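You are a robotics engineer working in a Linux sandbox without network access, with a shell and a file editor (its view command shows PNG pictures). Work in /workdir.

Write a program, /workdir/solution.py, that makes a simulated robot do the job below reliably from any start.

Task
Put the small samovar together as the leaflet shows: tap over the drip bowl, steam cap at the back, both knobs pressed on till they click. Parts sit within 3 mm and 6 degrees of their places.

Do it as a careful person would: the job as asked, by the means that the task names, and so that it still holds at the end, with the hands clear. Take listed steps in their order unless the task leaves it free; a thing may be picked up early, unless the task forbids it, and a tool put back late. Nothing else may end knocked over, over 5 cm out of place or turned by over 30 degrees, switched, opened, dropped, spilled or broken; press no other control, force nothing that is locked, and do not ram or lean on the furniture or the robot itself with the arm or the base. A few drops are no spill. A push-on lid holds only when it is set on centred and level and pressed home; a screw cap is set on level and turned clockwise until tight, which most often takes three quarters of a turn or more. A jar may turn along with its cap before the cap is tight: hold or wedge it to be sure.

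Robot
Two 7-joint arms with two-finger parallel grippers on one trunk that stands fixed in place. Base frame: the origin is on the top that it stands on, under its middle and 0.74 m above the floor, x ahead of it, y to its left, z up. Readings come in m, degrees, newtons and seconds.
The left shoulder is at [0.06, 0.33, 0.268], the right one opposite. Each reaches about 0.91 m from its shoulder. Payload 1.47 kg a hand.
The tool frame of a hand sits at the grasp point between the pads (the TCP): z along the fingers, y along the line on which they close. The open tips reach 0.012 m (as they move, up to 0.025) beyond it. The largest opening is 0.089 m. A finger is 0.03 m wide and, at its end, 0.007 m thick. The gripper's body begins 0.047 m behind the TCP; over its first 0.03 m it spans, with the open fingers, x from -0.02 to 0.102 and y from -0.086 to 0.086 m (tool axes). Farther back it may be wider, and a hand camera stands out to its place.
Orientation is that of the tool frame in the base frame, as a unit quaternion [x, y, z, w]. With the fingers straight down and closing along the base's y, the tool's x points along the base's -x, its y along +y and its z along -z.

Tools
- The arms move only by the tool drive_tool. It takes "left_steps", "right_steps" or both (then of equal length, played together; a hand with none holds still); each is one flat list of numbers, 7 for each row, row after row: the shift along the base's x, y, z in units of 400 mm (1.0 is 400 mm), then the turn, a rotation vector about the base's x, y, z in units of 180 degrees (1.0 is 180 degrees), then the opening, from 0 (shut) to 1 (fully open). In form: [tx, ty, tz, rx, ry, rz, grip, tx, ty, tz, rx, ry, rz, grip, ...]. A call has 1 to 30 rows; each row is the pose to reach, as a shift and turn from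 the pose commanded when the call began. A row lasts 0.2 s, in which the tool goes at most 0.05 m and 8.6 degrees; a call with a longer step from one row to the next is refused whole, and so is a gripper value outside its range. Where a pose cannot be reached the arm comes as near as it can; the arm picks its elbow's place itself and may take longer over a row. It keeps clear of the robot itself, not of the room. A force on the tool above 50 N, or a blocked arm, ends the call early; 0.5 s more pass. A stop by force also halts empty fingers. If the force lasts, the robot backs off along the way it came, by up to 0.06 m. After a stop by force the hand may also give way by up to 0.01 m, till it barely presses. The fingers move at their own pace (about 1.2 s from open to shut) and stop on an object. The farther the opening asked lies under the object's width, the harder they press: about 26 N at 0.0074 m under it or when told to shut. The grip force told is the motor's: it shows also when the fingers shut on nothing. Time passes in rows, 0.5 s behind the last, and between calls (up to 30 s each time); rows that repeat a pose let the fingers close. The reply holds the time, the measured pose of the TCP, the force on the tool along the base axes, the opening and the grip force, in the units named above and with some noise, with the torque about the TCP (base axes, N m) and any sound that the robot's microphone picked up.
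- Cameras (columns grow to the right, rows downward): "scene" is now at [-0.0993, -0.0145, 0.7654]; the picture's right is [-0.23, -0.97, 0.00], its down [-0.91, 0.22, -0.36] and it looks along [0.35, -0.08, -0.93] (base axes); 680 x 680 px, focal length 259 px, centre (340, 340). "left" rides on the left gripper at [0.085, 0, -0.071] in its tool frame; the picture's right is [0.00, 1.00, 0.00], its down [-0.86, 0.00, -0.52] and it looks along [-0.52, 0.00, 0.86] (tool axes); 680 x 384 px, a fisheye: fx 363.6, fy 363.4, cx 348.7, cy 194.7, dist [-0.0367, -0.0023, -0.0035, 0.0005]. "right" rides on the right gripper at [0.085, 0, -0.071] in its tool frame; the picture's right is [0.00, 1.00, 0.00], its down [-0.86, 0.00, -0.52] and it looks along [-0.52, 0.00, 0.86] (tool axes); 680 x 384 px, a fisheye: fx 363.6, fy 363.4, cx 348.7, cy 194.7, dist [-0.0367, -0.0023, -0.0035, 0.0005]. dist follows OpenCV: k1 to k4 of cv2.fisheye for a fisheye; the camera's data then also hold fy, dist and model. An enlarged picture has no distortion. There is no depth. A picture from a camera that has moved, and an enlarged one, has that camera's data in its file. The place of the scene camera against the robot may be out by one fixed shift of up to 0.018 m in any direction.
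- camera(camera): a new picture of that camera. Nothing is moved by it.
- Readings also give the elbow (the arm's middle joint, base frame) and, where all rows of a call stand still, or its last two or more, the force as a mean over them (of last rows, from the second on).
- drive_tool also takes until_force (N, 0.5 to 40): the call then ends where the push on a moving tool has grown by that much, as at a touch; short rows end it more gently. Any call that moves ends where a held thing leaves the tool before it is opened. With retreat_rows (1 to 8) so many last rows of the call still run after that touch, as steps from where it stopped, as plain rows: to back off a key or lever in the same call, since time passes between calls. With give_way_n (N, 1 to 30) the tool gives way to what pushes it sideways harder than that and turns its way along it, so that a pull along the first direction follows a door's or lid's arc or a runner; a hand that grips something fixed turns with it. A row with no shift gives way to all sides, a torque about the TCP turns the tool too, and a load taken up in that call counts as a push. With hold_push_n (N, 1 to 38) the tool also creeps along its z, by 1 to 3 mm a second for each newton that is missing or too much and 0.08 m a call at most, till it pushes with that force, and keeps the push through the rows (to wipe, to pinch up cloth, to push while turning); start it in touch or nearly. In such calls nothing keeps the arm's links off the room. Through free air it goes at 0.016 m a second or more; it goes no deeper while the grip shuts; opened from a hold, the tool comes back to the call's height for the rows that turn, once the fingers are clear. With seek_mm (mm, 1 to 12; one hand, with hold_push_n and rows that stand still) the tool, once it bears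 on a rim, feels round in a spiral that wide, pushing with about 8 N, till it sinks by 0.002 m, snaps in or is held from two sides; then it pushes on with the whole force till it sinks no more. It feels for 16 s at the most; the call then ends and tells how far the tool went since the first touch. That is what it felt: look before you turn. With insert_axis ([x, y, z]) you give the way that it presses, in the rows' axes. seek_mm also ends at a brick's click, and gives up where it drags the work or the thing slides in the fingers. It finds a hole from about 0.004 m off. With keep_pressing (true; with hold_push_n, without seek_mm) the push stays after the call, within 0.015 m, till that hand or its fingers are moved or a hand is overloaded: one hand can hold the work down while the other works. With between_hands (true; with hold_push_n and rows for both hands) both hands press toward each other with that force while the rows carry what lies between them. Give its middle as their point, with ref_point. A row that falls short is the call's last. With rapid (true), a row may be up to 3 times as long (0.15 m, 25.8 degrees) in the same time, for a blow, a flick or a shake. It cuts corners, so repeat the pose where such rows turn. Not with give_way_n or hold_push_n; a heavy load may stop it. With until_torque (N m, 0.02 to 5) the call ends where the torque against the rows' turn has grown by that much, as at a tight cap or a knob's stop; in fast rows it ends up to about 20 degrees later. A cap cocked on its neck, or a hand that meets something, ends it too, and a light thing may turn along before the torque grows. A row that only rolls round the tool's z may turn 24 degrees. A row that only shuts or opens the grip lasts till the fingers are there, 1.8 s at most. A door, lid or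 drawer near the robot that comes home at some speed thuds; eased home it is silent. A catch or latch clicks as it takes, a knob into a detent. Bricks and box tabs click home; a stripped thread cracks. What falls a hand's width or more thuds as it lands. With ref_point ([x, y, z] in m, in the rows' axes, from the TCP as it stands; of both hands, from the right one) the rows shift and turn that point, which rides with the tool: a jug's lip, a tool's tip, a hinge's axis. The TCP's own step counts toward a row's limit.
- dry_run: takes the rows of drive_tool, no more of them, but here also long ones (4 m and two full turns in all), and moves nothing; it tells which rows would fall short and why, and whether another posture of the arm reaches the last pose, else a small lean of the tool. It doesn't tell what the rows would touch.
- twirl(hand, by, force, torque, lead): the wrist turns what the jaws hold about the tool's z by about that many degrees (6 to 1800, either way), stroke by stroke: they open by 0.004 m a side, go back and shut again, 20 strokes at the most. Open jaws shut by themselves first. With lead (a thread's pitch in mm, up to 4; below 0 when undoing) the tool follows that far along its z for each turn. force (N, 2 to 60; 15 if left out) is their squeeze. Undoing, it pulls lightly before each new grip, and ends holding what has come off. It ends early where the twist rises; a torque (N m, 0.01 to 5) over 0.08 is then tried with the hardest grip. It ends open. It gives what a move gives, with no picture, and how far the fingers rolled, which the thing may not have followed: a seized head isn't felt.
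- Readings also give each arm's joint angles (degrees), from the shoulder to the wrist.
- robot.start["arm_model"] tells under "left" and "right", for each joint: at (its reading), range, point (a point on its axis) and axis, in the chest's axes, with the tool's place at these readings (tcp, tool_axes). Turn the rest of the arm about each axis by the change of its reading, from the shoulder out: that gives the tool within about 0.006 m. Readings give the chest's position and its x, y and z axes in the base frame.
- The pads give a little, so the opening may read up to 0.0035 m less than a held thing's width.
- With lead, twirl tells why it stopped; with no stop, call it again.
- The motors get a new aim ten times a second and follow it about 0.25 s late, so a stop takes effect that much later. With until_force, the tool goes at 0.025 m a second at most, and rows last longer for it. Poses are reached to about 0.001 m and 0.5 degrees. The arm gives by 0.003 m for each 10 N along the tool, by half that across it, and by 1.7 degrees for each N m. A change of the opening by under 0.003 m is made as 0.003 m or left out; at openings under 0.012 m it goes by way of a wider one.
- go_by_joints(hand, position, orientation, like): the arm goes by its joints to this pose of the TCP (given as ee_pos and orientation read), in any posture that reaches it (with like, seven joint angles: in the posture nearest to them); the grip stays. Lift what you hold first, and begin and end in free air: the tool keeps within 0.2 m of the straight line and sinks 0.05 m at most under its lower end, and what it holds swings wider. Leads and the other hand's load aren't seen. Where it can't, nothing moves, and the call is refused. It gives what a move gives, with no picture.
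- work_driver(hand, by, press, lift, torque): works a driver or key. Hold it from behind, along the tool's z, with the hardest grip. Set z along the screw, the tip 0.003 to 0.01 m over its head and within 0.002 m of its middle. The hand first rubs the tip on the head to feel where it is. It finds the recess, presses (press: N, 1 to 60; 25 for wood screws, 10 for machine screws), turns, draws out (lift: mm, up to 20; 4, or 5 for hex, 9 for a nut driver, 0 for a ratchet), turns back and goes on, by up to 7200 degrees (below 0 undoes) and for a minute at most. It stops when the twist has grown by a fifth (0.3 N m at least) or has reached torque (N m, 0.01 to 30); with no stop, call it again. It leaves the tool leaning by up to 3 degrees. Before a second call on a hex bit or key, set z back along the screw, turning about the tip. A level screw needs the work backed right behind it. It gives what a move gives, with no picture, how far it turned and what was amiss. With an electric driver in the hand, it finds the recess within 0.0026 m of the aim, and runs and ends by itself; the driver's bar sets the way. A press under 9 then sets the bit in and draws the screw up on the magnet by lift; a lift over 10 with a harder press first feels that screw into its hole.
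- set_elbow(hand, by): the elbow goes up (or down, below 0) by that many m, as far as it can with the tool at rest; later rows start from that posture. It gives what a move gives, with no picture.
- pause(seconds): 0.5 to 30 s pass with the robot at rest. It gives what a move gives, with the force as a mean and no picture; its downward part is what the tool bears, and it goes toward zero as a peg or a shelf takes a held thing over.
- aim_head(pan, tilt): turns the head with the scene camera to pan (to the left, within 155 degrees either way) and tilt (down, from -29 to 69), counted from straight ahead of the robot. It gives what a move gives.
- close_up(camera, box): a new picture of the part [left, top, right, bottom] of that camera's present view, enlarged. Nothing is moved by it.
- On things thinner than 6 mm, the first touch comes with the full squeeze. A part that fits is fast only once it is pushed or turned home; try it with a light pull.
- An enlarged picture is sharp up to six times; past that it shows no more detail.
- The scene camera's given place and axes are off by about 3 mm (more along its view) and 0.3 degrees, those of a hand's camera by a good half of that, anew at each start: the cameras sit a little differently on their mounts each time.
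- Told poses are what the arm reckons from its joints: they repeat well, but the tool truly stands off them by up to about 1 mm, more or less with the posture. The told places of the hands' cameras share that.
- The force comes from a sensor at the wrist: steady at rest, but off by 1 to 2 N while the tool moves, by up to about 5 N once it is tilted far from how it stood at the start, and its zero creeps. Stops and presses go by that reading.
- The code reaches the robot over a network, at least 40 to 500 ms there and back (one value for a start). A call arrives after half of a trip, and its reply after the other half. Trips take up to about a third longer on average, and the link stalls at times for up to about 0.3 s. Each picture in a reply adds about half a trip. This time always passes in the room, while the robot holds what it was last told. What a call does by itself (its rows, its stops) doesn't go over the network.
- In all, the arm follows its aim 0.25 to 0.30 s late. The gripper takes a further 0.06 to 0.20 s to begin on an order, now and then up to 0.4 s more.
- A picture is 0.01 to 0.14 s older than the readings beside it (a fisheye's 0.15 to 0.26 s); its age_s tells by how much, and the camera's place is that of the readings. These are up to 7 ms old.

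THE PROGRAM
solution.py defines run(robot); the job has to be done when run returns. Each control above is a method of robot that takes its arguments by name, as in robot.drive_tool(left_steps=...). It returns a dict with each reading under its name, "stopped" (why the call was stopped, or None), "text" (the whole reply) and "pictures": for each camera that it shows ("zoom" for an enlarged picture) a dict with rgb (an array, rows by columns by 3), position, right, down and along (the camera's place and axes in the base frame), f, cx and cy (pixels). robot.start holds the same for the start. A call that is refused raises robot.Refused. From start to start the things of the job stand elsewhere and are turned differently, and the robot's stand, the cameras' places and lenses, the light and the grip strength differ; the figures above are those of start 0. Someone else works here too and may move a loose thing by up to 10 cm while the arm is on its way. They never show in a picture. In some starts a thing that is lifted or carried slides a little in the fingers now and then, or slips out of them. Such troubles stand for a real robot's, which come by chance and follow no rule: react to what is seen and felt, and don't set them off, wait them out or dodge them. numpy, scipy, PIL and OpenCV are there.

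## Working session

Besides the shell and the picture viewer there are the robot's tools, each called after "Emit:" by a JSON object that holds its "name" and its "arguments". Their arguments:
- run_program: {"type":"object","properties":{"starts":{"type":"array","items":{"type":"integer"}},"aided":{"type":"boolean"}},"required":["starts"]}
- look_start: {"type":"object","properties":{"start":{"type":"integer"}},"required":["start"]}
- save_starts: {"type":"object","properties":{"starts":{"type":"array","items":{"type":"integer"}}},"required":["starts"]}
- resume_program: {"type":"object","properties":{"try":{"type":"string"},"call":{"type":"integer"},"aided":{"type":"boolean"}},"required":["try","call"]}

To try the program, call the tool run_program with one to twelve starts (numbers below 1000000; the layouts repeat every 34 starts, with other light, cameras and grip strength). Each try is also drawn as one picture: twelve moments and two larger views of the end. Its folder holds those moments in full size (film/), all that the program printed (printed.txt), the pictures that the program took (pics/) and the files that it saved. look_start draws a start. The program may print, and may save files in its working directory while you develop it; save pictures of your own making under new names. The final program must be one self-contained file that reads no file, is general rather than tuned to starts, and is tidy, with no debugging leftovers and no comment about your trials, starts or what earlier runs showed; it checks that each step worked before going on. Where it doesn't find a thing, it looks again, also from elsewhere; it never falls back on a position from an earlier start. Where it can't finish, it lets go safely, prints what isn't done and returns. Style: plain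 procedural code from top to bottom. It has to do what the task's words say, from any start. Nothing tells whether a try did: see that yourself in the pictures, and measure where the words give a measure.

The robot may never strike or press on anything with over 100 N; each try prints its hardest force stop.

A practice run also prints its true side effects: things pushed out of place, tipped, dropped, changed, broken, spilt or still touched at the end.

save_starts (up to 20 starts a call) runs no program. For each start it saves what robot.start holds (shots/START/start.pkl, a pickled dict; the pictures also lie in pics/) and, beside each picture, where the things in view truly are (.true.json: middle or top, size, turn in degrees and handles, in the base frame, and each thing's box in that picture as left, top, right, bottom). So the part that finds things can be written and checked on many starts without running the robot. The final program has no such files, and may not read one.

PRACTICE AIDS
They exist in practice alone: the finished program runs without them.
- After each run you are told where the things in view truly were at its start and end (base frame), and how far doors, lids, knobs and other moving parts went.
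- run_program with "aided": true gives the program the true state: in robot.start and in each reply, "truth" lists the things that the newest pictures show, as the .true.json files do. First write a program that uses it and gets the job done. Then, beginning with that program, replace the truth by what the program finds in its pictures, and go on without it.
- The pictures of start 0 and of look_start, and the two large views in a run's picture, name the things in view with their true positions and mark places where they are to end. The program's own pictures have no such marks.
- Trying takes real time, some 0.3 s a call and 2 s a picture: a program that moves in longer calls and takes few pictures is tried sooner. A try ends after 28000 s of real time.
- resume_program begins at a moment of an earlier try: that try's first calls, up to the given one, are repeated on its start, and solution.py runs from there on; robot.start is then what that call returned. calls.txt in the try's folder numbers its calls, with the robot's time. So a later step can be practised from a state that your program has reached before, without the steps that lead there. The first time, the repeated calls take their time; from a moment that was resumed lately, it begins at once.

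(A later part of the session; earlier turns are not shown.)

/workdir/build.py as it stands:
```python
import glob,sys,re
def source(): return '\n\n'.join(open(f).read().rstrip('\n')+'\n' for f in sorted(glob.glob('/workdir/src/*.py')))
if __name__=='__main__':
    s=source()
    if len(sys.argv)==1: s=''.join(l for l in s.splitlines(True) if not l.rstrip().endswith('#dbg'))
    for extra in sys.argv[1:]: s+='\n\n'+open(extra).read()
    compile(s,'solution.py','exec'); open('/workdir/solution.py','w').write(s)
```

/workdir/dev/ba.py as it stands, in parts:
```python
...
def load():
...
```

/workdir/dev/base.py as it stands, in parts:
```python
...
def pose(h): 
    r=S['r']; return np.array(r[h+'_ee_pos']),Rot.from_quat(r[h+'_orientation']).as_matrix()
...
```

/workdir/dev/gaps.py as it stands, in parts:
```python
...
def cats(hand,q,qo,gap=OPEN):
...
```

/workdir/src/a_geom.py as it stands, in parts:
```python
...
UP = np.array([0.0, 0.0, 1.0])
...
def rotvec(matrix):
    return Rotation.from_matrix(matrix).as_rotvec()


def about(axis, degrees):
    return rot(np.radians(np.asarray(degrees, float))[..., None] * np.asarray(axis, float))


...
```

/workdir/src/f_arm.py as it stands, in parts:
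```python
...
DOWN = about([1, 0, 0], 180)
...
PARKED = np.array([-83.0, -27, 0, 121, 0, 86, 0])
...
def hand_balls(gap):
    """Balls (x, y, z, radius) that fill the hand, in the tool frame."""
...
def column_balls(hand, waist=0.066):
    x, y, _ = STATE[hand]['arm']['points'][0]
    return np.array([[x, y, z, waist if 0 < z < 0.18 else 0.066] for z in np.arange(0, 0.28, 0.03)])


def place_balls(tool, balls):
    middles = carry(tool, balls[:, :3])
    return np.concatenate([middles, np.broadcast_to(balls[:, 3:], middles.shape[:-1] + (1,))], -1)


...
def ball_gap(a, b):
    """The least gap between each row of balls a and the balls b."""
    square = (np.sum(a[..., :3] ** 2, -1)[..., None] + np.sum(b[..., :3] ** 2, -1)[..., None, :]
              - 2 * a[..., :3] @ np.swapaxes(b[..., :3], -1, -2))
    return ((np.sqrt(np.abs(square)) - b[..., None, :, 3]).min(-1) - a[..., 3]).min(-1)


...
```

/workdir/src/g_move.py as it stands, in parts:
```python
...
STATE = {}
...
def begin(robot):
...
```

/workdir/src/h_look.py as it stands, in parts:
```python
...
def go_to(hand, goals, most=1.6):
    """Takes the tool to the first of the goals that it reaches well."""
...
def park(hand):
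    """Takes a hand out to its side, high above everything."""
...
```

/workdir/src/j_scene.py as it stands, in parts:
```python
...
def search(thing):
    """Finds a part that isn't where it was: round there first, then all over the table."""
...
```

View /tmp/a.png

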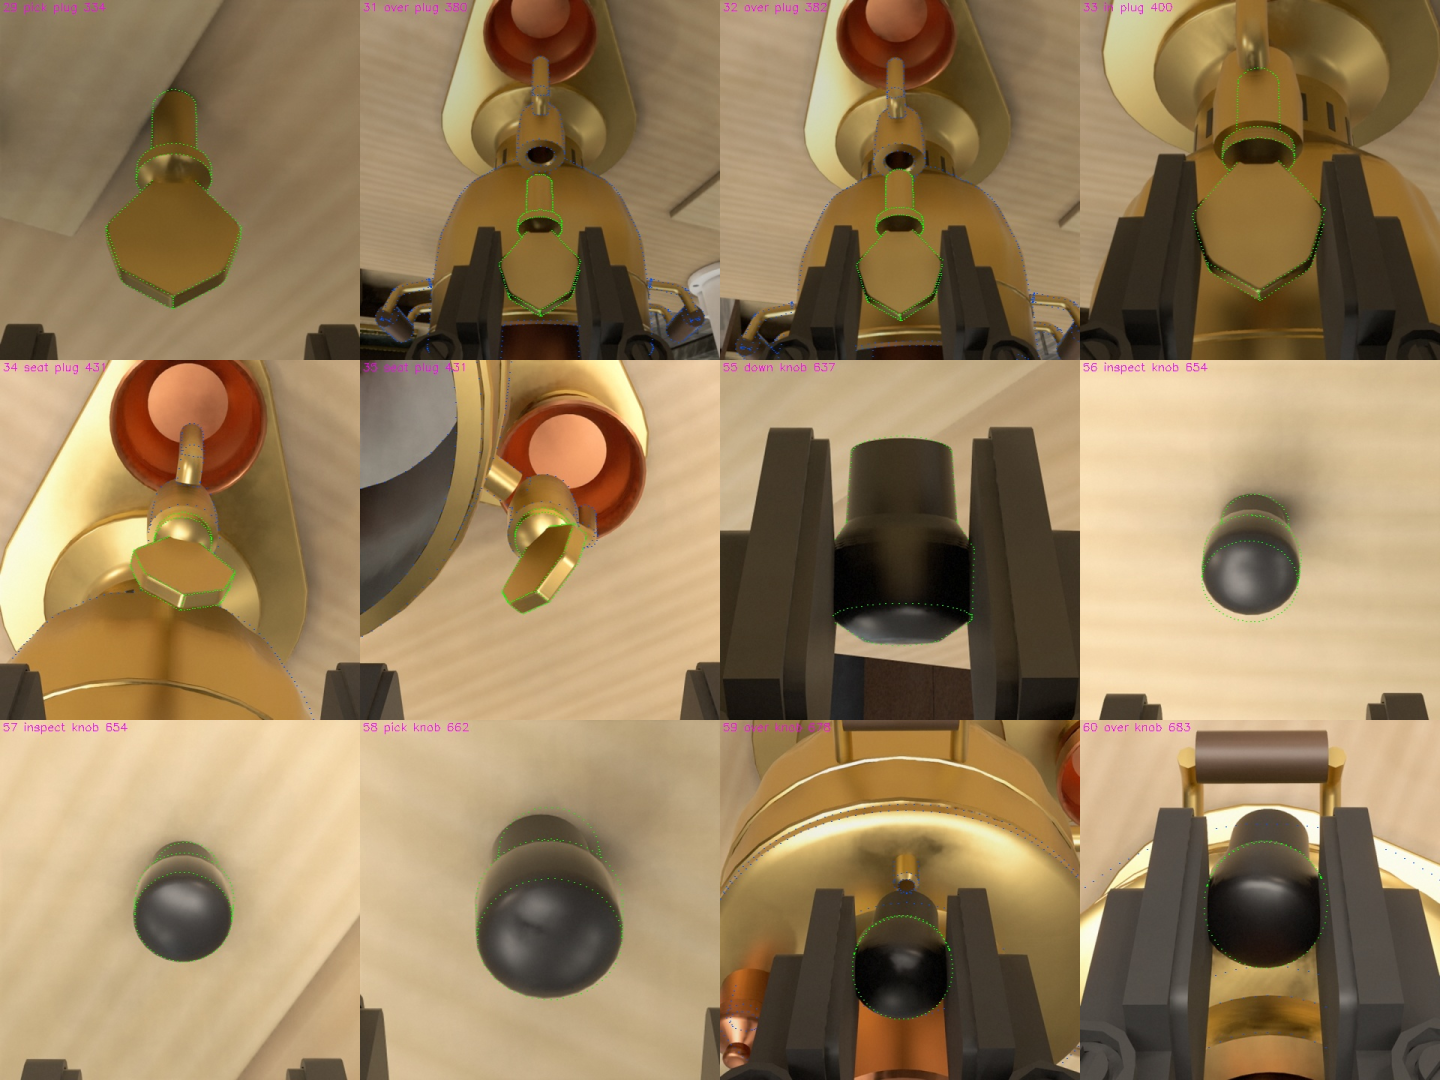

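```bash
cd /workdir && grep -A12 "plan cap" runs/030_start10/log.txt | grep -v "^--" | cut -c1-260 | grep "plan\|STOP\|REFUSED\|reach" | head -40; grep -n "reach\|meet" runs/030_start10/calls.txt | cut -c1-300 | head -5; grep -A16 "plan plug right [0-9.]* True" runs/030_start10/log.txt | grep "plan\|held\|gripped"
```

```text
536 plan cap right 10.12 False 12.07 10.00 [0.38 -0.10 0.04] None
558   REFUSED right [135 49 -120 158 -141 -68 162] [138 37 -115 166 -143 -51 169] [-80 -27 -2.00 121 -1.00 86 1.00]
560   STOP d as far as the arm can: row 5 (row 5: the arm would meet the robot's body; short by 0.012 m and 0.0 degrees)
573 plan cap left 9.67 False 39.23 40.00 [0.36 -0.07 0.04] None
598   REFUSED left [21 27 42 88 -6.00 63 -106] [34 53 46 89 3.00 58 -118] [-80 -27 -2.00 121 -1.00 86 1.00]
607   STOP ce: 0.0
607 TROUBLE the left arm was stopped: out of reach
629 plan cap right 11.53 False 38.49 40.00 [0.37 -0.11 0.04] None
653   REFUSED right [14.00 -22 -19.00 155 0.00 74 -114] [45 -20 -25 166 1.00 69 -151] [-80 -27 -2.00 121 -1.00 86 1.00]
657   STOP  as far as the arm can: row 12 (row 12: the arm would meet the robot's body; short by 0.011 m and 5.0 degrees)
674 plan cap left 9.49 False 19.73 17.50 [0.40 -0.13 0.04] None
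704   STOP orce: 0.1
728 plan cap right 9.73 False 39.09 40.00 [0.35 -0.11 0.04] None
752   REFUSED right [-17.00 -21 1.00 151 6.00 76 5.00] [15.00 -18.00 2.00 166 9.00 71 7.00] [-83 -27 0.00 121 0.00 86 0.00]
755   STOP  as far as the arm can: row 12 (row 12: the arm would meet the robot's body; short by 0.003 m and 1.0 degrees)
768 plan cap right 12.46 False 19.59 32.50 [0.35 -0.08 0.04] None
787   REFUSED right [89 -92 -63 170 -54 106 -47] [96 -103 -75 173 -58 114 -78] [-83 -27 0.00 121 0.00 86 0.00]
789   STOP ed as far as the arm can: row 8 (row 8: the arm would meet the robot's body; short by 0.006 m and 5.0 degrees)
802 plan cap left 12.82 False 40.88 40.00 [0.36 -0.07 0.05] None
832   STOP _force: 0.1
849 plan cap right 13.22 False 13.08 2.50 [0.35 -0.08 0.04] None
877   REFUSED right [27 -15.00 -3.00 150 131 -10.00 -84] [63 -11.00 -3.00 161 172 -42 -109] [-80 -27 -2.00 121 -1.00 86 1.00]
881   STOP d as far as the arm can: row 18 (row 18: the arm would meet the robot's body; short by 0.01 m and 2.0 degrees)
899 plan cap right 14.24 False 14.69 25.00 [0.34 -0.08 0.04] None
918   REFUSED right [140 24 -96 133 -151 -64 36] [153 21 -118 160 -162 -46 23] [-80 -27 -2.00 121 -1.00 86 1.00]
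921   STOP  as far as the arm can: row 12 (row 12: the arm would meet the robot's body; short by 0.015 m and 1.0 degrees)
942 plan cap left 13.25 False 39.63 40.00 [0.36 -0.07 0.04] None
972   STOP e: 0.1
972 TROUBLE the left arm was stopped: out of reach
1007 plan cap right 13.39 False 39.71 40.00 [0.38 -0.14 0.04] None
1030   REFUSED right [-37 -23 4.00 144 5.00 79 0.00] [4.00 -18.00 14.00 166 12.00 72 -2.00] [-80 -27 -2.00 121 -1.00 86 1.00]
1034   STOP  as far as the arm can: row 18 (row 18: the arm would meet the robot's body; short by 0.004 m and 1.0 degrees)
1049 plan cap right 18.79 False 12.02 2.50 [0.36 -0.08 0.04] None
1071   REFUSED right [-102 15.00 158 159 165 -46 -106] [-110 11.00 170 163 170 -40 -106] [-80 -27 -2.00 121 -1.00 86 1.00]
1072   STOP ed as far as the arm can: row 4 (row 4: the arm would meet the robot's body; short by 0.005 m and 0.0 degrees)
317 plan plug right 3.04 True 7.58 7.41 [0.19 0.08 0.14] 1.39
334 gripped 26.40 26.80 [0.10 -0.60 0.00]
366 held 0.82 [0.27 0.40 -0.29] [0.80 -0.17 2.34]
367 held 0.84 [0.33 0.23 -0.28] [1.29 -0.18 4.12]
376 held 0.90 [0.17 0.13 -0.75] [0.01 -0.21 0.25]
```

```bash
cd /workdir && cat > dev/x_peek.py <<'E'
def run(robot):
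    begin(robot); park('right'); park('left'); out=[]
    col=np.array([0.06,-0.33,0])
    for hand,ways in (('left',(40,70)),('right',(0,40))):
        if hand=='right': park('left')
        go_to(hand,[pose([0.32,-0.12,0.34],about(UP,0)@DOWN)],9)
        aim=STATE[hand]['aim']
        for way in ways:
            r=about(UP,way)[:,0]
            for lean in (0,20,40):
                for yaw in range(-180,180,45):
                    turn=about(np.cross(UP,r),lean)@about(UP,way+yaw)@DOWN
                    rows=np.array([pose(col+d*r+z*UP,turn) for d,z in((0.26,0.2),(0.26,0.02),(0.02,0.02))])
                    steps=np.c_[(rows[:,:3,3]-aim[:3,3])/0.4,rotvec(rows[:,:3,:3]@aim[:3,:3].T)/np.pi,np.full(3,0.3)]
                    try: rep=robot.dry_run(**{hand+'_steps':steps.ravel().tolist()})
                    except robot.Refused as e: rep=dict(text='REF '+str(e))
                    out.append((hand,way,lean,yaw,rows,{k:v for k,v in rep.items() if k!='pictures'}))
    pickle.dump(out,open('dry.pkl','wb'))
E
python build.py dev/x_dbg.py dev/x_peek.py
```

```text
(no output)
```

Emit:
{"name": "run_program", "arguments": {"starts": [10], "aided": true}}

```text
start 10: the program ran to its end; ended at 45 s after 120 calls; force stops 0; side effects: none; picture: runs/031_start10/film.png
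truly, at the start (base frame, m): samovar foot middle [0.219, 0.132, 0.03], turned -27.0 degrees; samovar tank middle [0.461, 0.48, 0.089], turned 33.0 degrees; drip bowl middle [0.272, 0.442, 0.024], turned 9.0 degrees; fire grate middle [0.175, 0.347, 0.026], turned -170.0 degrees; tap plug middle [0.211, -0.29, 0.036], turned -143.0 degrees; samovar cover middle [0.459, -0.191, 0.024], turned 98.0 degrees; steam cap middle [0.133, -0.268, 0.009], turned -11.0 degrees; samovar crown middle [0.193, -0.055, 0.029], turned -66.0 degrees; flue damper middle [0.147, -0.199, 0.025], turned 104.0 degrees; cover knob middle [0.256, -0.178, 0.019], turned -58.0 degrees; cover knob middle [0.297, -0.202, 0.019], turned 63.0 degrees; samovar parts board middle [0.31, -0.175, 0.015], turned -90.0 degrees; samovar leaflet middle [0.578, 0.135, 0.133], turned -90.0 degrees
truly, at the end (base frame, m): samovar foot middle [0.219, 0.132, 0.03], turned -27.0 degrees; samovar tank middle [0.461, 0.48, 0.089], turned 33.0 degrees; drip bowl middle [0.272, 0.442, 0.024], turned 9.0 degrees; fire grate middle [0.175, 0.347, 0.026], turned -170.0 degrees; tap plug middle [0.211, -0.29, 0.036], turned -143.0 degrees; samovar cover middle [0.459, -0.191, 0.024], turned 98.0 degrees; steam cap middle [0.133, -0.268, 0.009], turned -11.0 degrees; samovar crown middle [0.193, -0.055, 0.029], turned -66.0 degrees; flue damper middle [0.147, -0.199, 0.025], turned 104.0 degrees; cover knob middle [0.256, -0.178, 0.019], turned -58.0 degrees; cover knob middle [0.297, -0.202, 0.019], turned 63.0 degrees; samovar parts board middle [0.31, -0.175, 0.015], turned -90.0 degrees; samovar leaflet middle [0.578, 0.135, 0.133], turned -90.0 degrees
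```

```bash
cd /workdir/dev && python - <<'E'
import pickle
D=pickle.load(open('../runs/031_start10/dry.pkl','rb'))
print(D[0][5].keys())
for d in D[:96:13]: print(d[:4],d[5]['text'][:420].replace('\n',' / '))
E
```

```text
dict_keys(['stopped', 'text', 'left hand would fall short', 'truth'])
('left', 40, 0, -180) left hand would fall short: row 3 (row 3: the arm would meet the robot's body; short by 0.157 m and 0.0 degrees; no clear posture reaches the last pose from here)
('left', 40, 20, 45) left hand would fall short: row 3 (row 3: the arm would meet the robot's body; short by 0.094 m and 0.0 degrees; no clear posture reaches the last pose from here)
('left', 70, 0, -90) left hand would fall short: row 3 (row 3: the arm would meet the robot's body; short by 0.14 m and 0.0 degrees; no clear posture reaches the last pose from here)
('left', 70, 20, 135) left hand would fall short: row 3 (row 3: the arm would meet the robot's body; short by 0.098 m and 0.0 degrees; no clear posture reaches the last pose from here)
('right', 0, 0, 0) right hand would fall short: row 3 (row 3: the arm would meet the robot's body; short by 0.177 m and 0.0 degrees; no clear posture reaches the last pose from here)
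('right', 0, 40, -135) right hand would fall short: row 3 (row 3: the arm would meet the robot's body; short by 0.103 m and 0.0 degrees; no clear posture reaches the last pose from here)
('right', 40, 0, 90) right hand would fall short: row 3 (row 3: the arm would meet the robot's body; short by 0.177 m and 0.0 degrees; no clear posture reaches the last pose from here)
('right', 40, 40, -45) right hand would fall short: row 3 (row 3: the arm would meet the robot's body; short by 0.102 m and 0.0 degrees; no clear posture reaches the last pose from here)
```

```bash
cd /workdir/dev && cat > dry.py <<'E'
from gaps import *
import re
D=pickle.load(open('../runs/031_start10/dry.pkl','rb')); col=np.array([0.06,-0.33,0]); last=None
for hand,way,lean,yaw,rows,rep in D:
    t=rep['text']; m=re.search(r'row 3: ([^;]*); short by ([\d.]+) m and ([\d.]+)',t)
    if (hand,way,lean)!=last: print(); print(hand[0],way,lean,end=': '); last=(hand,way,lean)
    if not m or 'row 2' in t or 'row 1' in t: print(f'[{yaw} x]',end=' '); continue
    d=0.02+float(m[2]); T=pose(col+d*about(UP,way)[:,0]+0.02*UP,rows[2][:3,:3]); hb=hand_balls(0.027); B=place_balls(T,hb)
    g=np.array([ball_gap(b[None],column_balls('right')) for b in B]); k=g.argmin()
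    print(f"[{yaw} d{d*1000:.0f} g{g[k]*1000:.0f} z{B[k,2]*1000:.0f}{'' if 'body' in m[1] else '?'}]",end=' ')
E
python dry.py
```

```text
l 40 0: [-180 d177 g1 z101] [-135 d167 g36 z101?] [-90 d167 g35 z68?] [-45 d167 g53 z123?] [0 d166 g41 z123?] [45 d165 g52 z123?] [90 d173 g41 z68] [135 x] 
l 40 20: [-180 d140 g-3 z127] [-135 d114 g18 z118] [-90 d135 g23 z85] [-45 d123 g27 z7] [0 d92 g0 z118] [45 d114 g18 z7] [90 d135 g23 z85] [135 x] 
l 40 40: [-180 d99 g-4 z141] [-135 d113 g15 z17] [-90 d126 g30 z14] [-45 d122 g24 z17] [0 d78 g-11 z11] [45 d113 g15 z17] [90 d126 g30 z14] [135 x] 
l 70 0: [-180 d172 g-4 z101] [-135 d137 g12 z101?] [-90 d160 g28 z68] [-45 d137 g24 z138?] [0 d137 g12 z123?] [45 d134 g21 z138] [90 x] [135 d137 g12 z101?] 
l 70 20: [-180 d136 g-8 z127] [-135 d106 g10 z7] [-90 d128 g16 z85] [-45 d118 g22 z7] [0 d86 g-6 z118] [45 d106 g10 z7] [90 x] [135 d118 g21 z118] 
l 70 40: [-180 d94 g-9 z141] [-135 d104 g6 z17] [-90 d120 g24 z14] [-45 d116 g18 z17] [0 d74 g-15 z11] [45 d104 g6 z17] [90 d121 g25 z14] [135 d116 g18 z17] 
r 0 0: [-180 d212 g36 z101] [-135 d188 g54 z101?] [-90 d187 g55 z68] [-45 d187 g73 z123] [0 d197 g72 z123] [45 d197 g83 z123] [90 d197 g65 z68] [135 d196 g61 z101] 
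r 0 20: [-180 d146 g3 z127] [-135 d125 g27 z118] [-90 d142 g30 z85] [-45 d124 g28 z7] [0 d98 g6 z118] [45 d125 g29 z7] [90 d142 g30 z85] [135 d124 g26 z118] 
r 0 40: [-180 d104 g1 z141] [-135 d123 g25 z17] [-90 d132 g36 z14] [-45 d123 g25 z17] [0 d76 g-13 z11] [45 d123 g25 z17] [90 d132 g36 z14] [135 d124 g26 z17] 
r 40 0: [-180 d210 g34 z101] [-135 d188 g54 z101?] [-90 d188 g56 z68] [-45 d188 g74 z123] [0 d184 g59 z123] [45 d185 g71 z123] [90 d197 g65 z68] [135 d197 g62 z101] 
r 40 20: [-180 d176 g32 z127] [-135 d114 g18 z118] [-90 d137 g25 z85] [-45 d124 g28 z7] [0 d92 g0 z118?] [45 d119 g23 z7] [90 d137 g25 z85] [135 d124 g26 z118] 
r 40 40: [-180 d104 g1 z141] [-135 d114 g16 z17] [-90 d128 g32 z14] [-45 d122 g24 z17] [0 d80 g-9 z11] [45 d114 g16 z17] [90 d128 g32 z14] [135 d122 g24 z17] 
```

```bash
cd /workdir/dev && sed -i 's/hand_balls(0.027)/hand_balls(OPEN)/' dry.py && python dry.py; python - <<'E'
from gaps import *
for q in ([138,37,-115,166,-143,-51,169],[45,-20,-25,166,1,69,-151],[15,-18,2,166,9,71,7],[96,-103,-75,173,-58,114,-78],[63,-11,-3,161,172,-42,-109],[153,21,-118,160,-162,-46,23],[4,-18,14,166,12,72,-2]):
    print([(round(g*1000),a,b) for g,a,b in cats('right',q,PARKED)[:4]],[(round(g*1000),a,b) for g,a,b in cats('right',q,PARKED,.03)[:1]])
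print([(round(g*1000),a,b) for g,a,b in cats('left',[34,53,46,89,3,58,-118],PARKED)[:4]])
E
```

```text
l 40 0: [-180 d177 g1 z101] [-135 d167 g36 z101?] [-90 d167 g13 z87?] [-45 d167 g49 z87?] [0 d166 g41 z123?] [45 d165 g47 z87?] [90 d173 g19 z87] [135 x] 
l 40 20: [-180 d140 g-3 z127] [-135 d114 g6 z26] [-90 d135 g8 z94] [-45 d123 g15 z26] [0 d92 g0 z118] [45 d114 g6 z26] [90 d135 g8 z94] [135 x] 
l 40 40: [-180 d99 g-4 z141] [-135 d113 g10 z40] [-90 d126 g15 z44] [-45 d122 g19 z40] [0 d78 g10 z21] [45 d113 g10 z40] [90 d126 g15 z44] [135 x] 
l 70 0: [-180 d172 g-4 z101] [-135 d137 g12 z101?] [-90 d160 g6 z87] [-45 d137 g23 z87?] [0 d137 g12 z123?] [45 d134 g20 z87] [90 x] [135 d137 g12 z101?] 
l 70 20: [-180 d136 g-8 z127] [-135 d106 g-2 z26] [-90 d128 g1 z94] [-45 d118 g10 z26] [0 d86 g-6 z118] [45 d106 g-2 z26] [90 x] [135 d118 g10 z26] 
l 70 40: [-180 d94 g-9 z141] [-135 d104 g2 z40] [-90 d120 g9 z44] [-45 d116 g13 z40] [0 d74 g7 z21] [45 d104 g2 z40] [90 d121 g10 z44] [135 d116 g13 z40] 
r 0 0: [-180 d212 g36 z101] [-135 d188 g54 z101?] [-90 d187 g33 z87] [-45 d187 g67 z87] [0 d197 g72 z123] [45 d197 g76 z87] [90 d197 g43 z87] [135 d196 g61 z101] 
r 0 20: [-180 d146 g3 z127] [-135 d125 g16 z26] [-90 d142 g15 z94] [-45 d124 g16 z26] [0 d98 g6 z118] [45 d125 g16 z26] [90 d142 g15 z94] [135 d124 g16 z26] 
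r 0 40: [-180 d104 g1 z141] [-135 d123 g20 z40] [-90 d132 g21 z44] [-45 d123 g20 z40] [0 d76 g9 z21] [45 d123 g20 z40] [90 d132 g21 z44] [135 d124 g21 z40] 
r 40 0: [-180 d210 g34 z101] [-135 d188 g54 z101?] [-90 d188 g34 z87] [-45 d188 g68 z87] [0 d184 g59 z123] [45 d185 g65 z87] [90 d197 g43 z87] [135 d197 g62 z101] 
r 40 20: [-180 d176 g32 z127] [-135 d114 g6 z26] [-90 d137 g10 z94] [-45 d124 g16 z26] [0 d92 g0 z118?] [45 d119 g11 z26] [90 d137 g10 z94] [135 d124 g16 z26] 
r 40 40: [-180 d104 g1 z141] [-135 d114 g11 z40] [-90 d128 g17 z44] [-45 d122 g19 z40] [0 d80 g12 z21] [45 d114 g11 z40] [90 d128 g17 z44] [135 d122 g19 z40] [(-3, 'fing', 'col'), (8, 'body', 'col'), (39, 'wrist', 'col'), (42, 'fore', 'pole')] [(9, 'body', 'col')]
[(18, 'fing', 'col'), (35, 'cam', 'col'), (49, 'wrist', 'up'), (51, 'body', 'col')] [(25, 'fing', 'col')]
[(20, 'fing', 'col'), (49, 'wrist', 'up'), (54, 'body', 'col'), (72, 'wrist', 'col')] [(18, 'fing', 'col')]
[(0, 'fing', 'col'), (15, 'body', 'col'), (19, 'cam', 'col'), (31, 'wrist', 'up')] [(14, 'fing', 'col')]
[(3, 'fing', 'col'), (4, 'body', 'col'), (43, 'wrist', 'col'), (54, 'body', 'up')] [(9, 'body', 'col')]
[(0, 'fing', 'col'), (9, 'body', 'col'), (13, 'cam', 'col'), (52, 'wrist', 'col')] [(9, 'body', 'col')]
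[(19, 'fing', 'col'), (49, 'wrist', 'up'), (50, 'body', 'col'), (72, 'wrist', 'col')] [(15, 'fing', 'col')]
[(18, 'fing', 'ocol'), (34, 'cam', 'ocol'), (35, 'cam', 'oarm'), (50, 'body', 'oarm')]
```

```bash
cd /workdir && for s in 2 3 4 5 6 7 8 13 14 17 18; do awk '/plan cap .* True/{f=1} /seat cap/{if(f)print $0; f=0} f&&/inserted|push|height/{printf "%s; ", substr($0,5)}' runs/030_start$s/log.txt | tr -s ' ' | cut -c1-420; done; echo; grep -h " seat " runs/030_*/log.txt | awk '{k=$3; n[k]++; if($5>a[k])a[k]=$5; if($6>h[k])h[k]=$6; if($6<l[k])l[k]=$6; if($7>t[k])t[k]=$7; if(!(k in f)||$4<f[k])f[k]=$4} END{for(k in n)print k,n[k],"found",f[k],"across",a[k],"h",l[k],h[k],"tilt",t[k]}'; grep -h " inserted [-0-9]* [-0-9]*" runs/030_*/log.txt | awk '{print $3,$4}' | sort | uniq -c
```

```text
inserted 0 0 [0.24 0.11 0.71] [0.00 -0.10 0.60]; push 0.71 [0.60 -0.90 3.80]; push 0.51 [-2.30 0.30 7.50]; push 0.31 [-2.80 -0.30 11.10]; height -0.04; 810 seat cap 0.90 0.65 0.07 0.24 0
inserted 0 0 [0.15 -0.63 7.26] [-0.10 -0.10 0.40]; push 4.98 [0.20 0.20 -0.30]; push 2.98 [0.10 -0.20 -0.20]; push 0.78 [0.00 -0.20 0.00]; push -0.22 [-1.60 -0.30 2.50]; push -0.32 [-0.50 -1.10 5.40]; push -0.22 [-0.70 -0.10 7.00]; push -1.22 [-0.60 0.00 8.70]; push -1.22 [-0.80 -0.50 12.10]; height -0.46; 943 seat cap 0.84 0.72 -0.13 0.60 0
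inserted 0 0 [0.38 -0.61 -0.02] [-0.40 0.40 0.50]; push -0.02 [-0.20 1.30 3.90]; push -0.02 [0.50 1.00 7.50]; push -0.12 [-1.20 4.20 12.20]; height 0.05; 628 seat cap 0.93 0.80 0.16 0.21 0
inserted 0 0 [0.36 -0.13 0.99] [0.00 -0.60 0.50]; push 0.98 [-0.60 -0.10 3.40]; push 0.88 [-1.50 -2.20 7.60]; push 0.68 [-2.20 -4.10 11.30]; height 0.77; 577 seat cap 0.81 0.67 1.22 1.53 0
inserted 0 0 [0.35 -0.27 0.35] [-0.20 -0.20 0.60]; push 0.35 [-1.70 -0.70 4.40]; push 0.35 [-0.50 -0.40 7.30]; push 0.35 [-2.60 -1.30 11.60]; height 0.42; 742 seat cap 0.87 0.68 0.30 1.15 0
inserted 0 0 [-0.03 -0.05 6.43] [0.00 0.20 0.00]; push 6.34 [0.50 -1.00 3.10]; push 3.04 [0.10 -0.80 -0.10]; push 1.04 [0.30 -0.70 0.40]; push -0.66 [0.20 -0.70 1.00]; push -0.66 [-1.20 -1.00 4.20]; push -0.86 [-0.70 -0.90 6.90]; push -1.66 [-0.80 -0.80 9.20]; push -1.66 [-1.70 -0.30 12.20]; height -1.00; 541 seat cap 0.86 0.79 0.34 0.49 0
inserted 0 0 [-0.63 0.35 7.61] [-0.10 -0.50 0.50]; push 5.61 [0.00 -0.10 0.60]; push 3.41 [0.10 -0.50 0.30]; push 2.21 [0.20 -0.20 0.70]; push 0.11 [0.30 -0.40 0.50]; push -0.19 [-0.30 -1.30 3.80]; push -0.19 [-2.10 -0.80 8.10]; push -0.29 [-1.00 -1.20 10.90]; height 0.05; 654 seat cap 0.88 0.58 0.17 0.33 0
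inserted 0 0 [0.30 -0.34 0.30] [-0.10 0.00 0.70]; push 0.20 [-1.30 -0.80 4.50]; push 0.30 [-0.10 -0.80 7.30]; push 0.20 [-2.00 -1.80 11.50]; height 0.61; 622 seat cap 0.91 0.65 0.33 0.10 0
inserted 0 0 [-0.84 -0.20 -0.25] [-0.10 0.10 0.50]; push -0.25 [-0.30 -0.90 3.40]; push -0.55 [-1.90 1.20 7.60]; push -0.65 [-1.00 1.40 10.70]; height -0.76; 744 seat cap 0.84 2.63 -0.98 0.12 0
 inserted 0 0 [0.38 0.05 0.19] [-0.10 -0.30 0.60]; push 0.23 [-0.90 -1.50 4.70]; push 0.13 [-1.70 -1.30 8.20]; push 0.13 [-0.30 -1.20 10.80]; height 0.22; 1152 seat cap 0.91 0.40 0.01 0.33 0
inserted 0 0 [-0.20 0.45 0.77] [-0.30 -0.10 0.70]; push 0.76 [-2.10 -0.80 4.90]; push 0.66 [-0.90 0.10 7.20]; push 0.56 [-3.90 -3.10 12.20]; height 0.68; 932 seat cap 0.91 0.50 0.26 0.66 0

crown 11 found 0.70 across 1.47 h -0.23 0.73 tilt 1.56
cap 11 found 0.81 across 2.63 h -0.98 1.22 tilt 1.53
tank 12 found 0.86 across 1.17 h -1.67 0.37 tilt 0.59
damper 11 found 0.76 across 1.44 h -0.12 0.55 tilt 1.38
knob 22 found 0.65 across 2.79 h -0.55 2.65 tilt 2.39
bowl 12 found 0.78 across 1.26 h -0.06 1.31 tilt 1.13
cover 12 found 0.69 across 1.09 h -0.37 0.47 tilt 0.96
plug 12 found 0.73 across 1.25 h  0.92 tilt 2.25
grate 12 found 0.78 across 1.20 h -0.14 0.57 tilt 0.66
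    115 0 0
```

```bash
cd /workdir && wc -l src/*.py && cat src/f_arm.py
```

```text
    96 src/a_geom.py
   160 src/b_shapes.py
    71 src/c_parts.py
   141 src/d_fit.py
   223 src/e_find.py
   269 src/f_arm.py
   147 src/g_move.py
   153 src/h_look.py
   295 src/i_plan.py
   174 src/j_scene.py
   330 src/k_work.py
  2059 total
# ---------------------------------------------------------------- arm and hand models

OPEN = 0.0888
DOWN = about([1, 0, 0], 180)
CAMERA = pose([0.085, 0, -0.071], about([0, 1, 0], -31.1) @ about(UP, 90))
PARKED = np.array([-83.0, -27, 0, 121, 0, 86, 0])
POLE = np.array([[0, 0, 0, 0.068]] + [[-0.03, 0, z, 0.06] for z in np.arange(0.03, 0.85, 0.05)])


def tip_reach(gap):
    """How far the finger tips stand beyond the TCP; they swing on 55 mm links."""
    return np.sqrt(0.055 ** 2 - (gap / 2 - 0.0089) ** 2) - 0.0295


def hand_balls(gap):
    """Balls (x, y, z, radius) that fill the hand, in the tool frame."""
    y, z = gap / 2 / MM, tip_reach(gap) / MM
    finger = [(x, y + 3.5, z - d, 3.7) for x in (-12, -6, 0, 6, 12)
              for d in (3.6, 9, 15, 21, 28, 35)]
    finger += [(x, y + 8.7, z - d, 5.2) for x in (-3, 3) for d in (15, 22, 29, 36)]
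    finger += [(x, y + 8 + k * (12 - y), z - 45 + k * (-10 - z), 8.5)
               for x in (-7, 7) for k in (0, 0.33, 0.66)]
    finger += [(0, y + 20, z - 56, 10), (0, y + 30, z - 64, 9), (0, 0.7 * y + 47, -40 - 0.6 * y, 10),
               (0, 0.4 * y + 44, -78, 10)]
    half = finger + [(x, w, -61, 16) for x in (-6, 13) for w in (0, 19, 37)]
    half += [(2, 0, -86, 29), (2, 26, -86, 29), (-46, 7, -88, 13), (-46, 7, -103, 13),
             (0, 17, -118, 36), (0, 10, -145, 40), (0, 46, -163, 12)]
    rest = [(0, 0, -178, 40), (91, 0, -81, 20), (45, 0, -114, 9), (58, 0, -106, 9), (70, 0, -98, 9)]
    return np.array(half + [(x, -w, h, r) for x, w, h, r in half if w] + rest) * MM


def read_arm(start, hand):
    model, axes = start['arm_model'][hand], np.array(start['chest axes']).T
    points = np.array(model['point'] + [model['tcp']]) @ axes.T + start['chest position']
    axis = unit(np.array(model['axis']) @ axes.T)
    cross = np.cross(np.eye(3), axis[:, None])
    return dict(at=np.array(model['at']), limits=np.array(model['range']).T, points=points,
                axis=axis, cross=cross,
                tool=Rotation.from_matrix(axes @ np.array(model['tool_axes']).T).as_matrix())


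def forward(hand, joints):
    """For rows of joint angles: the joints' places and axes and the tool's pose."""
    arm = STATE[hand]['arm']
    a = np.radians(joints - arm['at'])[..., None, None]
    turns = np.eye(3) + np.sin(a) * arm['cross'] + (1 - np.cos(a)) * (arm['cross'] @ arm['cross'])
    turn, places, axes = np.eye(3), [np.tile(arm['points'][0], (len(joints), 1))], []
    for j in range(7):
        turn = turn @ turns[:, j]
        axes.append(turn @ arm['axis'][j])
        places.append(places[-1] + turn @ (arm['points'][j + 1] - arm['points'][j]))
    return np.stack(places[:7], 1), np.stack(axes, 1), pose(places[7], turn @ arm['tool'])


def solve_joints(hand, joints, goal, rounds=25):
    """The least change of each row of joints that reaches goal, and whether it does."""
    low, high = STATE[hand]['arm']['limits'] + [[3], [-3]]
    for i in range(rounds + 1):
        places, axes, tool = forward(hand, joints)
        miss = np.hstack([goal[..., :3, 3] - tool[:, :3, 3],
                          0.2 * rotvec(goal[..., :3, :3] @ tool[:, :3, :3].transpose(0, 2, 1))])
        if i == rounds or norm(miss).max() < 0.1 * MM:
            return joints, norm(miss) < 0.5 * MM
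        slope = np.concatenate([np.cross(axes, tool[:, None, :3, 3] - places), 0.2 * axes], 2)
        for _ in range(2):
            gram = slope.transpose(0, 2, 1) @ slope + 5e-5 * np.eye(6)
            step = np.degrees(slope @ np.linalg.solve(gram, miss[..., None]))[..., 0]
            slope = slope * ~((joints <= low) & (step < 0) | (joints >= high) & (step > 0))[..., None]
        step *= np.minimum(1, 30 / (np.abs(step).max(1, keepdims=True) + 1e-9))
        joints = np.clip(joints + step, low, high)


def arm_balls(hand, joints):
    """Balls round the links, and the tool's pose: 2 at the shoulder, 7 up to the elbow, then the rest."""
    places, axes, tool = forward(hand, joints)
    shoulder, upper, elbow, wrist, flange = places[:, [1, 2, 3, 4, 6]].transpose(1, 0, 2)
    bend = wrist - axes[:, 4] * np.sum((wrist - elbow) * axes[:, 4], 1, keepdims=True) * 0.75
    back, aside = flange - 0.1 * tool[:, :3, 2], axes * (-1 if hand == 'left' else 1)
    balls = [(shoulder + 0.046 * aside[:, 1], 0.061), (shoulder + 0.087 * aside[:, 1], 0.056)]
    balls += [(shoulder + k * (upper - shoulder) + out * aside[:, 1], radius) for k, out, radius in (
        (0.25, 0.05, 0.06), (0.5, 0, 0.07), (0.75, 0, 0.06), (1, 0, 0.06))]
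    balls += [(elbow + 0.032 * aside[:, 3], 0.062), (elbow - 0.025 * aside[:, 3], 0.058),
              ((elbow + bend) / 2, 0.068)]
    balls += [(bend + k * (wrist - bend), 0.055) for k in (0, 0.2, 0.4, 0.6)]
    balls += [(bend + 0.8 * (wrist - bend), 0.062), (wrist - 0.033 * aside[:, 5], 0.06),
              (wrist + 0.015 * aside[:, 5], 0.05), ((wrist + back) / 2, 0.052), (back, 0.048),
              ((back + flange) / 2, 0.042)]
    return np.stack([np.c_[p, np.full(len(p), r)] for p, r in balls], 1), tool


def column_balls(hand, waist=0.066):
    x, y, _ = STATE[hand]['arm']['points'][0]
    return np.array([[x, y, z, waist if 0 < z < 0.18 else 0.066] for z in np.arange(0, 0.28, 0.03)])


def place_balls(tool, balls):
    middles = carry(tool, balls[:, :3])
    return np.concatenate([middles, np.broadcast_to(balls[:, 3:], middles.shape[:-1] + (1,))], -1)


def robot_part(hand, joints, gap):
    """Balls round one arm and its hand."""
    links, tool = arm_balls(hand, joints[None])
    grip = hand_balls(gap)
    return np.vstack([links[0], place_balls(tool[0], grip[grip[:, 3] > 0.005])])


def ball_gap(a, b):
    """The least gap between each row of balls a and the balls b."""
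    square = (np.sum(a[..., :3] ** 2, -1)[..., None] + np.sum(b[..., :3] ** 2, -1)[..., None, :]
              - 2 * a[..., :3] @ np.swapaxes(b[..., :3], -1, -2))
    return ((np.sqrt(np.abs(square)) - b[..., None, :, 3]).min(-1) - a[..., 3]).min(-1)


def room_gap(room, balls, far=0.04):
    """The least gap, up to far, between each row of balls and the table or the room's points."""
    gap = np.minimum(balls[..., 2] - balls[..., 3], far)
    for low, high in ((0, 0.012), (0.012, 1)):
        some = (balls[..., 3] >= low) & (balls[..., 3] < high)
        if some.any():
            bound = far + balls[some][:, 3].max()
            near = room.query(balls[some][:, :3], distance_upper_bound=bound)[0]
            gap[some] = np.minimum(gap[some], near - balls[some][:, 3])
    return gap.min(-1)


def body_gap(hand, joints, room, load, spare=0):
    """The arm's least gap to the room and to the robot, and the tool's pose; load is in the hand.

    spare is kept in addition from the columns and the other arm. Joint angles that the arm
    failed to reach count as an obstacle too.
    """
    links, tool = arm_balls(hand, joints)
    small, other = load[:, 3] <= 0.0095, other_hand(hand)
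    load = place_balls(tool, np.vstack([load[~small], load[small][::5]]))
    whole, front = (np.concatenate([links[:, first:], load], 1) for first in (2, 9))
    opposite = np.vstack([STATE[other]['balls'], column_balls(other, 0.054 + spare)])
    gaps = [room_gap(room, links), ball_gap(whole, POLE) - 0.002,
            ball_gap(whole, opposite) - 0.005 - spare,
            ball_gap(links[:, 9:], column_balls(hand)) - 0.001,
            ball_gap(load, column_balls(hand, 0.056 + spare)) - spare,
            ball_gap(front, links[:, :2]) - 0.003, ball_gap(front[:, 5:], links[:, 2:6]),
            np.min([links[..., 0] + 0.3, 0.95 - np.abs(links[..., 1])], (0, 2))]
    gaps += [(np.abs(joints - barred).max(1) - 5) * 2 * MM for barred in STATE[hand]['barred']]
    return np.min(gaps, 0), tool


def other_hand(hand):
    return HANDS[hand == 'left']


def between(a, b, length=0.01, degrees=4):
    """Poses on the straight way from a to b, b included."""
    spin = rotvec(b[:3, :3] @ a[:3, :3].T)
    shift = b[:3, 3] - a[:3, 3]
    count = int(max(norm(shift) / length, np.degrees(norm(spin)) / degrees)) + 1
    share = np.arange(1, count + 1)[:, None] / count
    return pose(a[:3, 3] + share * shift, rot(share * spin) @ a[:3, :3])


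def posture_cost(hand, joints):
    low, high = STATE[hand]['arm']['limits']
    slack = np.minimum(joints - low, high - joints)
    return (np.sum(np.maximum(0, 1 - slack / 22) ** 2, 1) * 2
            + 3 * np.maximum(0, 1 - np.abs(joints[:, 5]) / 35) ** 2
            + np.abs(joints[:, [2, 4]]).sum(1) / 300 + 0.7 * (joints[:, 5] < 0)
            + 0.5 * np.maximum(0, 1 - joints[:, 3] / 35))


def reach_cost(hand, tools):
    """A rough cost of reaching tool poses: inf out of the wrist's range, more near ones that failed."""
    wrist = tools[:, :3, 3] - 0.3 * tools[:, :3, 2] - STATE[hand]['arm']['points'][1]
    far, inward = norm(wrist), np.maximum(0, -np.sum(tools[:, :2, 2] * unit(wrist[:, :2]), 1))
    cost = inward + 8 * np.maximum(0, far - 0.6) + 8 * np.maximum(0, 0.25 - far)
    for failed in STATE[hand]['failed'] if len(tools) else ():
        near = norm(tools[:, :3, 3] - failed[:3, 3]) < 0.1
        cost += 4 * near * np.maximum(0, 1 - turn_between(tools, failed) / 40)
    body = MM * np.array([[0, -60, -70, 15], [0, 60, -70, 15], [0, 0, -90, 30], [0, 0, -200, 45],
                          [-46, 0, -95, 15], [91, 0, -81, 20]])
    fixed = np.vstack([column_balls('left', 0.056), column_balls('right', 0.056), POLE])
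    gap = ball_gap(place_balls(tools, body), fixed)
    cost += 60 * np.maximum(0, 0.035 - gap)
    return np.where((far < 0.74) & (far > 0.12) & (gap > 0.008), cost, np.inf)


def find_posture(hand, stations, room, load, near=None):
    """Joints at the first of the stations from which the tool goes straight through the others.

    Returns the joints and their cost, or None.
    """
    near = joints_now(hand) if near is None else near
    low, high = STATE[hand]['arm']['limits']
    seeds = RNG.uniform(low, high, (50, 7)) * RNG.choice([0.1, 0.4, 1], (50, 1))
    seeds[:, 3], seeds[:36, 5] = RNG.uniform(60, 170, 50), RNG.uniform(20, 120, 36)
    seeds[:, 6] = RNG.uniform(low[6], high[6], 50)
    joints, good = solve_joints(hand, np.vstack([near, seeds]), stations[-1], 20)
    joints, cost = joints[good], np.zeros(good.sum())
    way = [stations[-1]] + [p for a, b in zip(stations[::-1], stations[-2::-1])
                            for p in between(a, b, 0.03, 12)]
    for goal in way:
        if not len(joints):
            return None
        moved, good = solve_joints(hand, joints, goal, 8)
        gap = body_gap(hand, moved, room, load)[0]
        good &= (gap > 0.008) & (np.abs(moved - joints).max(1) < 25)
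        cost = np.maximum(cost, posture_cost(hand, moved) + 30 * np.maximum(0, 0.03 - gap))
        joints, cost = moved[good], cost[good]
    if not len(joints):
        return None
    best = np.argmin(cost + norm(joints - near) / 250)
    return joints[best], cost[best]


def find_path(hand, goal, room, load):
    """A clear way through joint space to goal: two trees grown toward each other, then shortened.

    The tool keeps pointing downward, and a tank in it stays as upright as can be.
    """
    start, held = joints_now(hand), STATE[hand]['held']
    axis, lean = (held['in hand'][:3, 2], 12) if held and held['kind'] == 'tank' else (-UP, 100)
    low, high = STATE[hand]['arm']['limits'] + [[4], [-4]]
    ends = np.array([start, goal])
    end_gap, end_tool = body_gap(hand, ends, room, load, 0.012)
    load_gap = room_gap(room, place_balls(end_tool, load))
    lean = max(lean, angle(end_tool[:, :3, :3] @ axis, UP).max() + 5)
    if body_gap(hand, ends, room, load)[0][1] < 0.002:
        return None

    def clear_share(a, b):
        count = int(np.abs(b - a).max() / 2.5) + 2
        joints = np.linspace(a, b, count)
        gap, tool = body_gap(hand, joints, room, load, 0.012)
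        away = norm(joints[:, None] - ends)
        good = gap > np.minimum(0.012, (end_gap - 0.002 + away * 2e-4).min(1))
        good &= room_gap(room, place_balls(tool, load)) > np.minimum(
            0.03, (load_gap - 0.003 + away * 6e-4).min(1))
        good &= angle(tool[:, :3, :3] @ axis, UP) < lean
        return 1.0 if good.all() else max(np.argmin(good) - 2, 0) / (count - 1)

    trees, path = [[[start]], [[goal]]], [start, goal] if clear_share(start, goal) == 1 else None
    for i in range(1200):
        if path:
            break
        grown, rest, lean = trees[i % 2], trees[1 - i % 2], lean + 0.03
        aim = grown[RNG.integers(len(grown))][-1]
        if RNG.random() < 0.4:
            higher = shifted(forward(hand, aim[None])[2][0], RNG.normal([0, 0, 0.1], 0.06))
            aim = solve_joints(hand, aim[None], higher, 6)[0][0]
        else:
            aim = np.clip(aim + RNG.random() * (rest[0][0] - aim) + RNG.normal(0, 30, 7), low, high)
        for tree in (grown, rest):
            branch = min(tree, key=lambda b: norm(b[-1] - aim))
            share = clear_share(branch[-1], aim)
            if share == 0:
                break
            aim = branch[-1] + share * (aim - branch[-1])
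            tree.append(branch + [aim])
            if tree is rest and share == 1:
                path = trees[0][-1] + trees[1][-1][-2::-1]
    for _ in range(40 if path and len(path) > 2 else 0):
        i, j = np.sort(RNG.choice(len(path) - 1, 2, replace=False))
        a, b = (path[k] + RNG.choice([0, 1, RNG.random()]) * (path[k + 1] - path[k]) for k in (i, j))
        shorter = path[:i + 1] + [a, b] + path[j + 1:]
        shorter = [q for q, r in zip(shorter, shorter[1:]) if norm(q - r) > 1e-6] + [goal]
        if len(shorter) <= max(len(path), 4) and clear_share(a, b) == 1:
            path = shorter
        if len(path) <= 2:
            break
    return path
```

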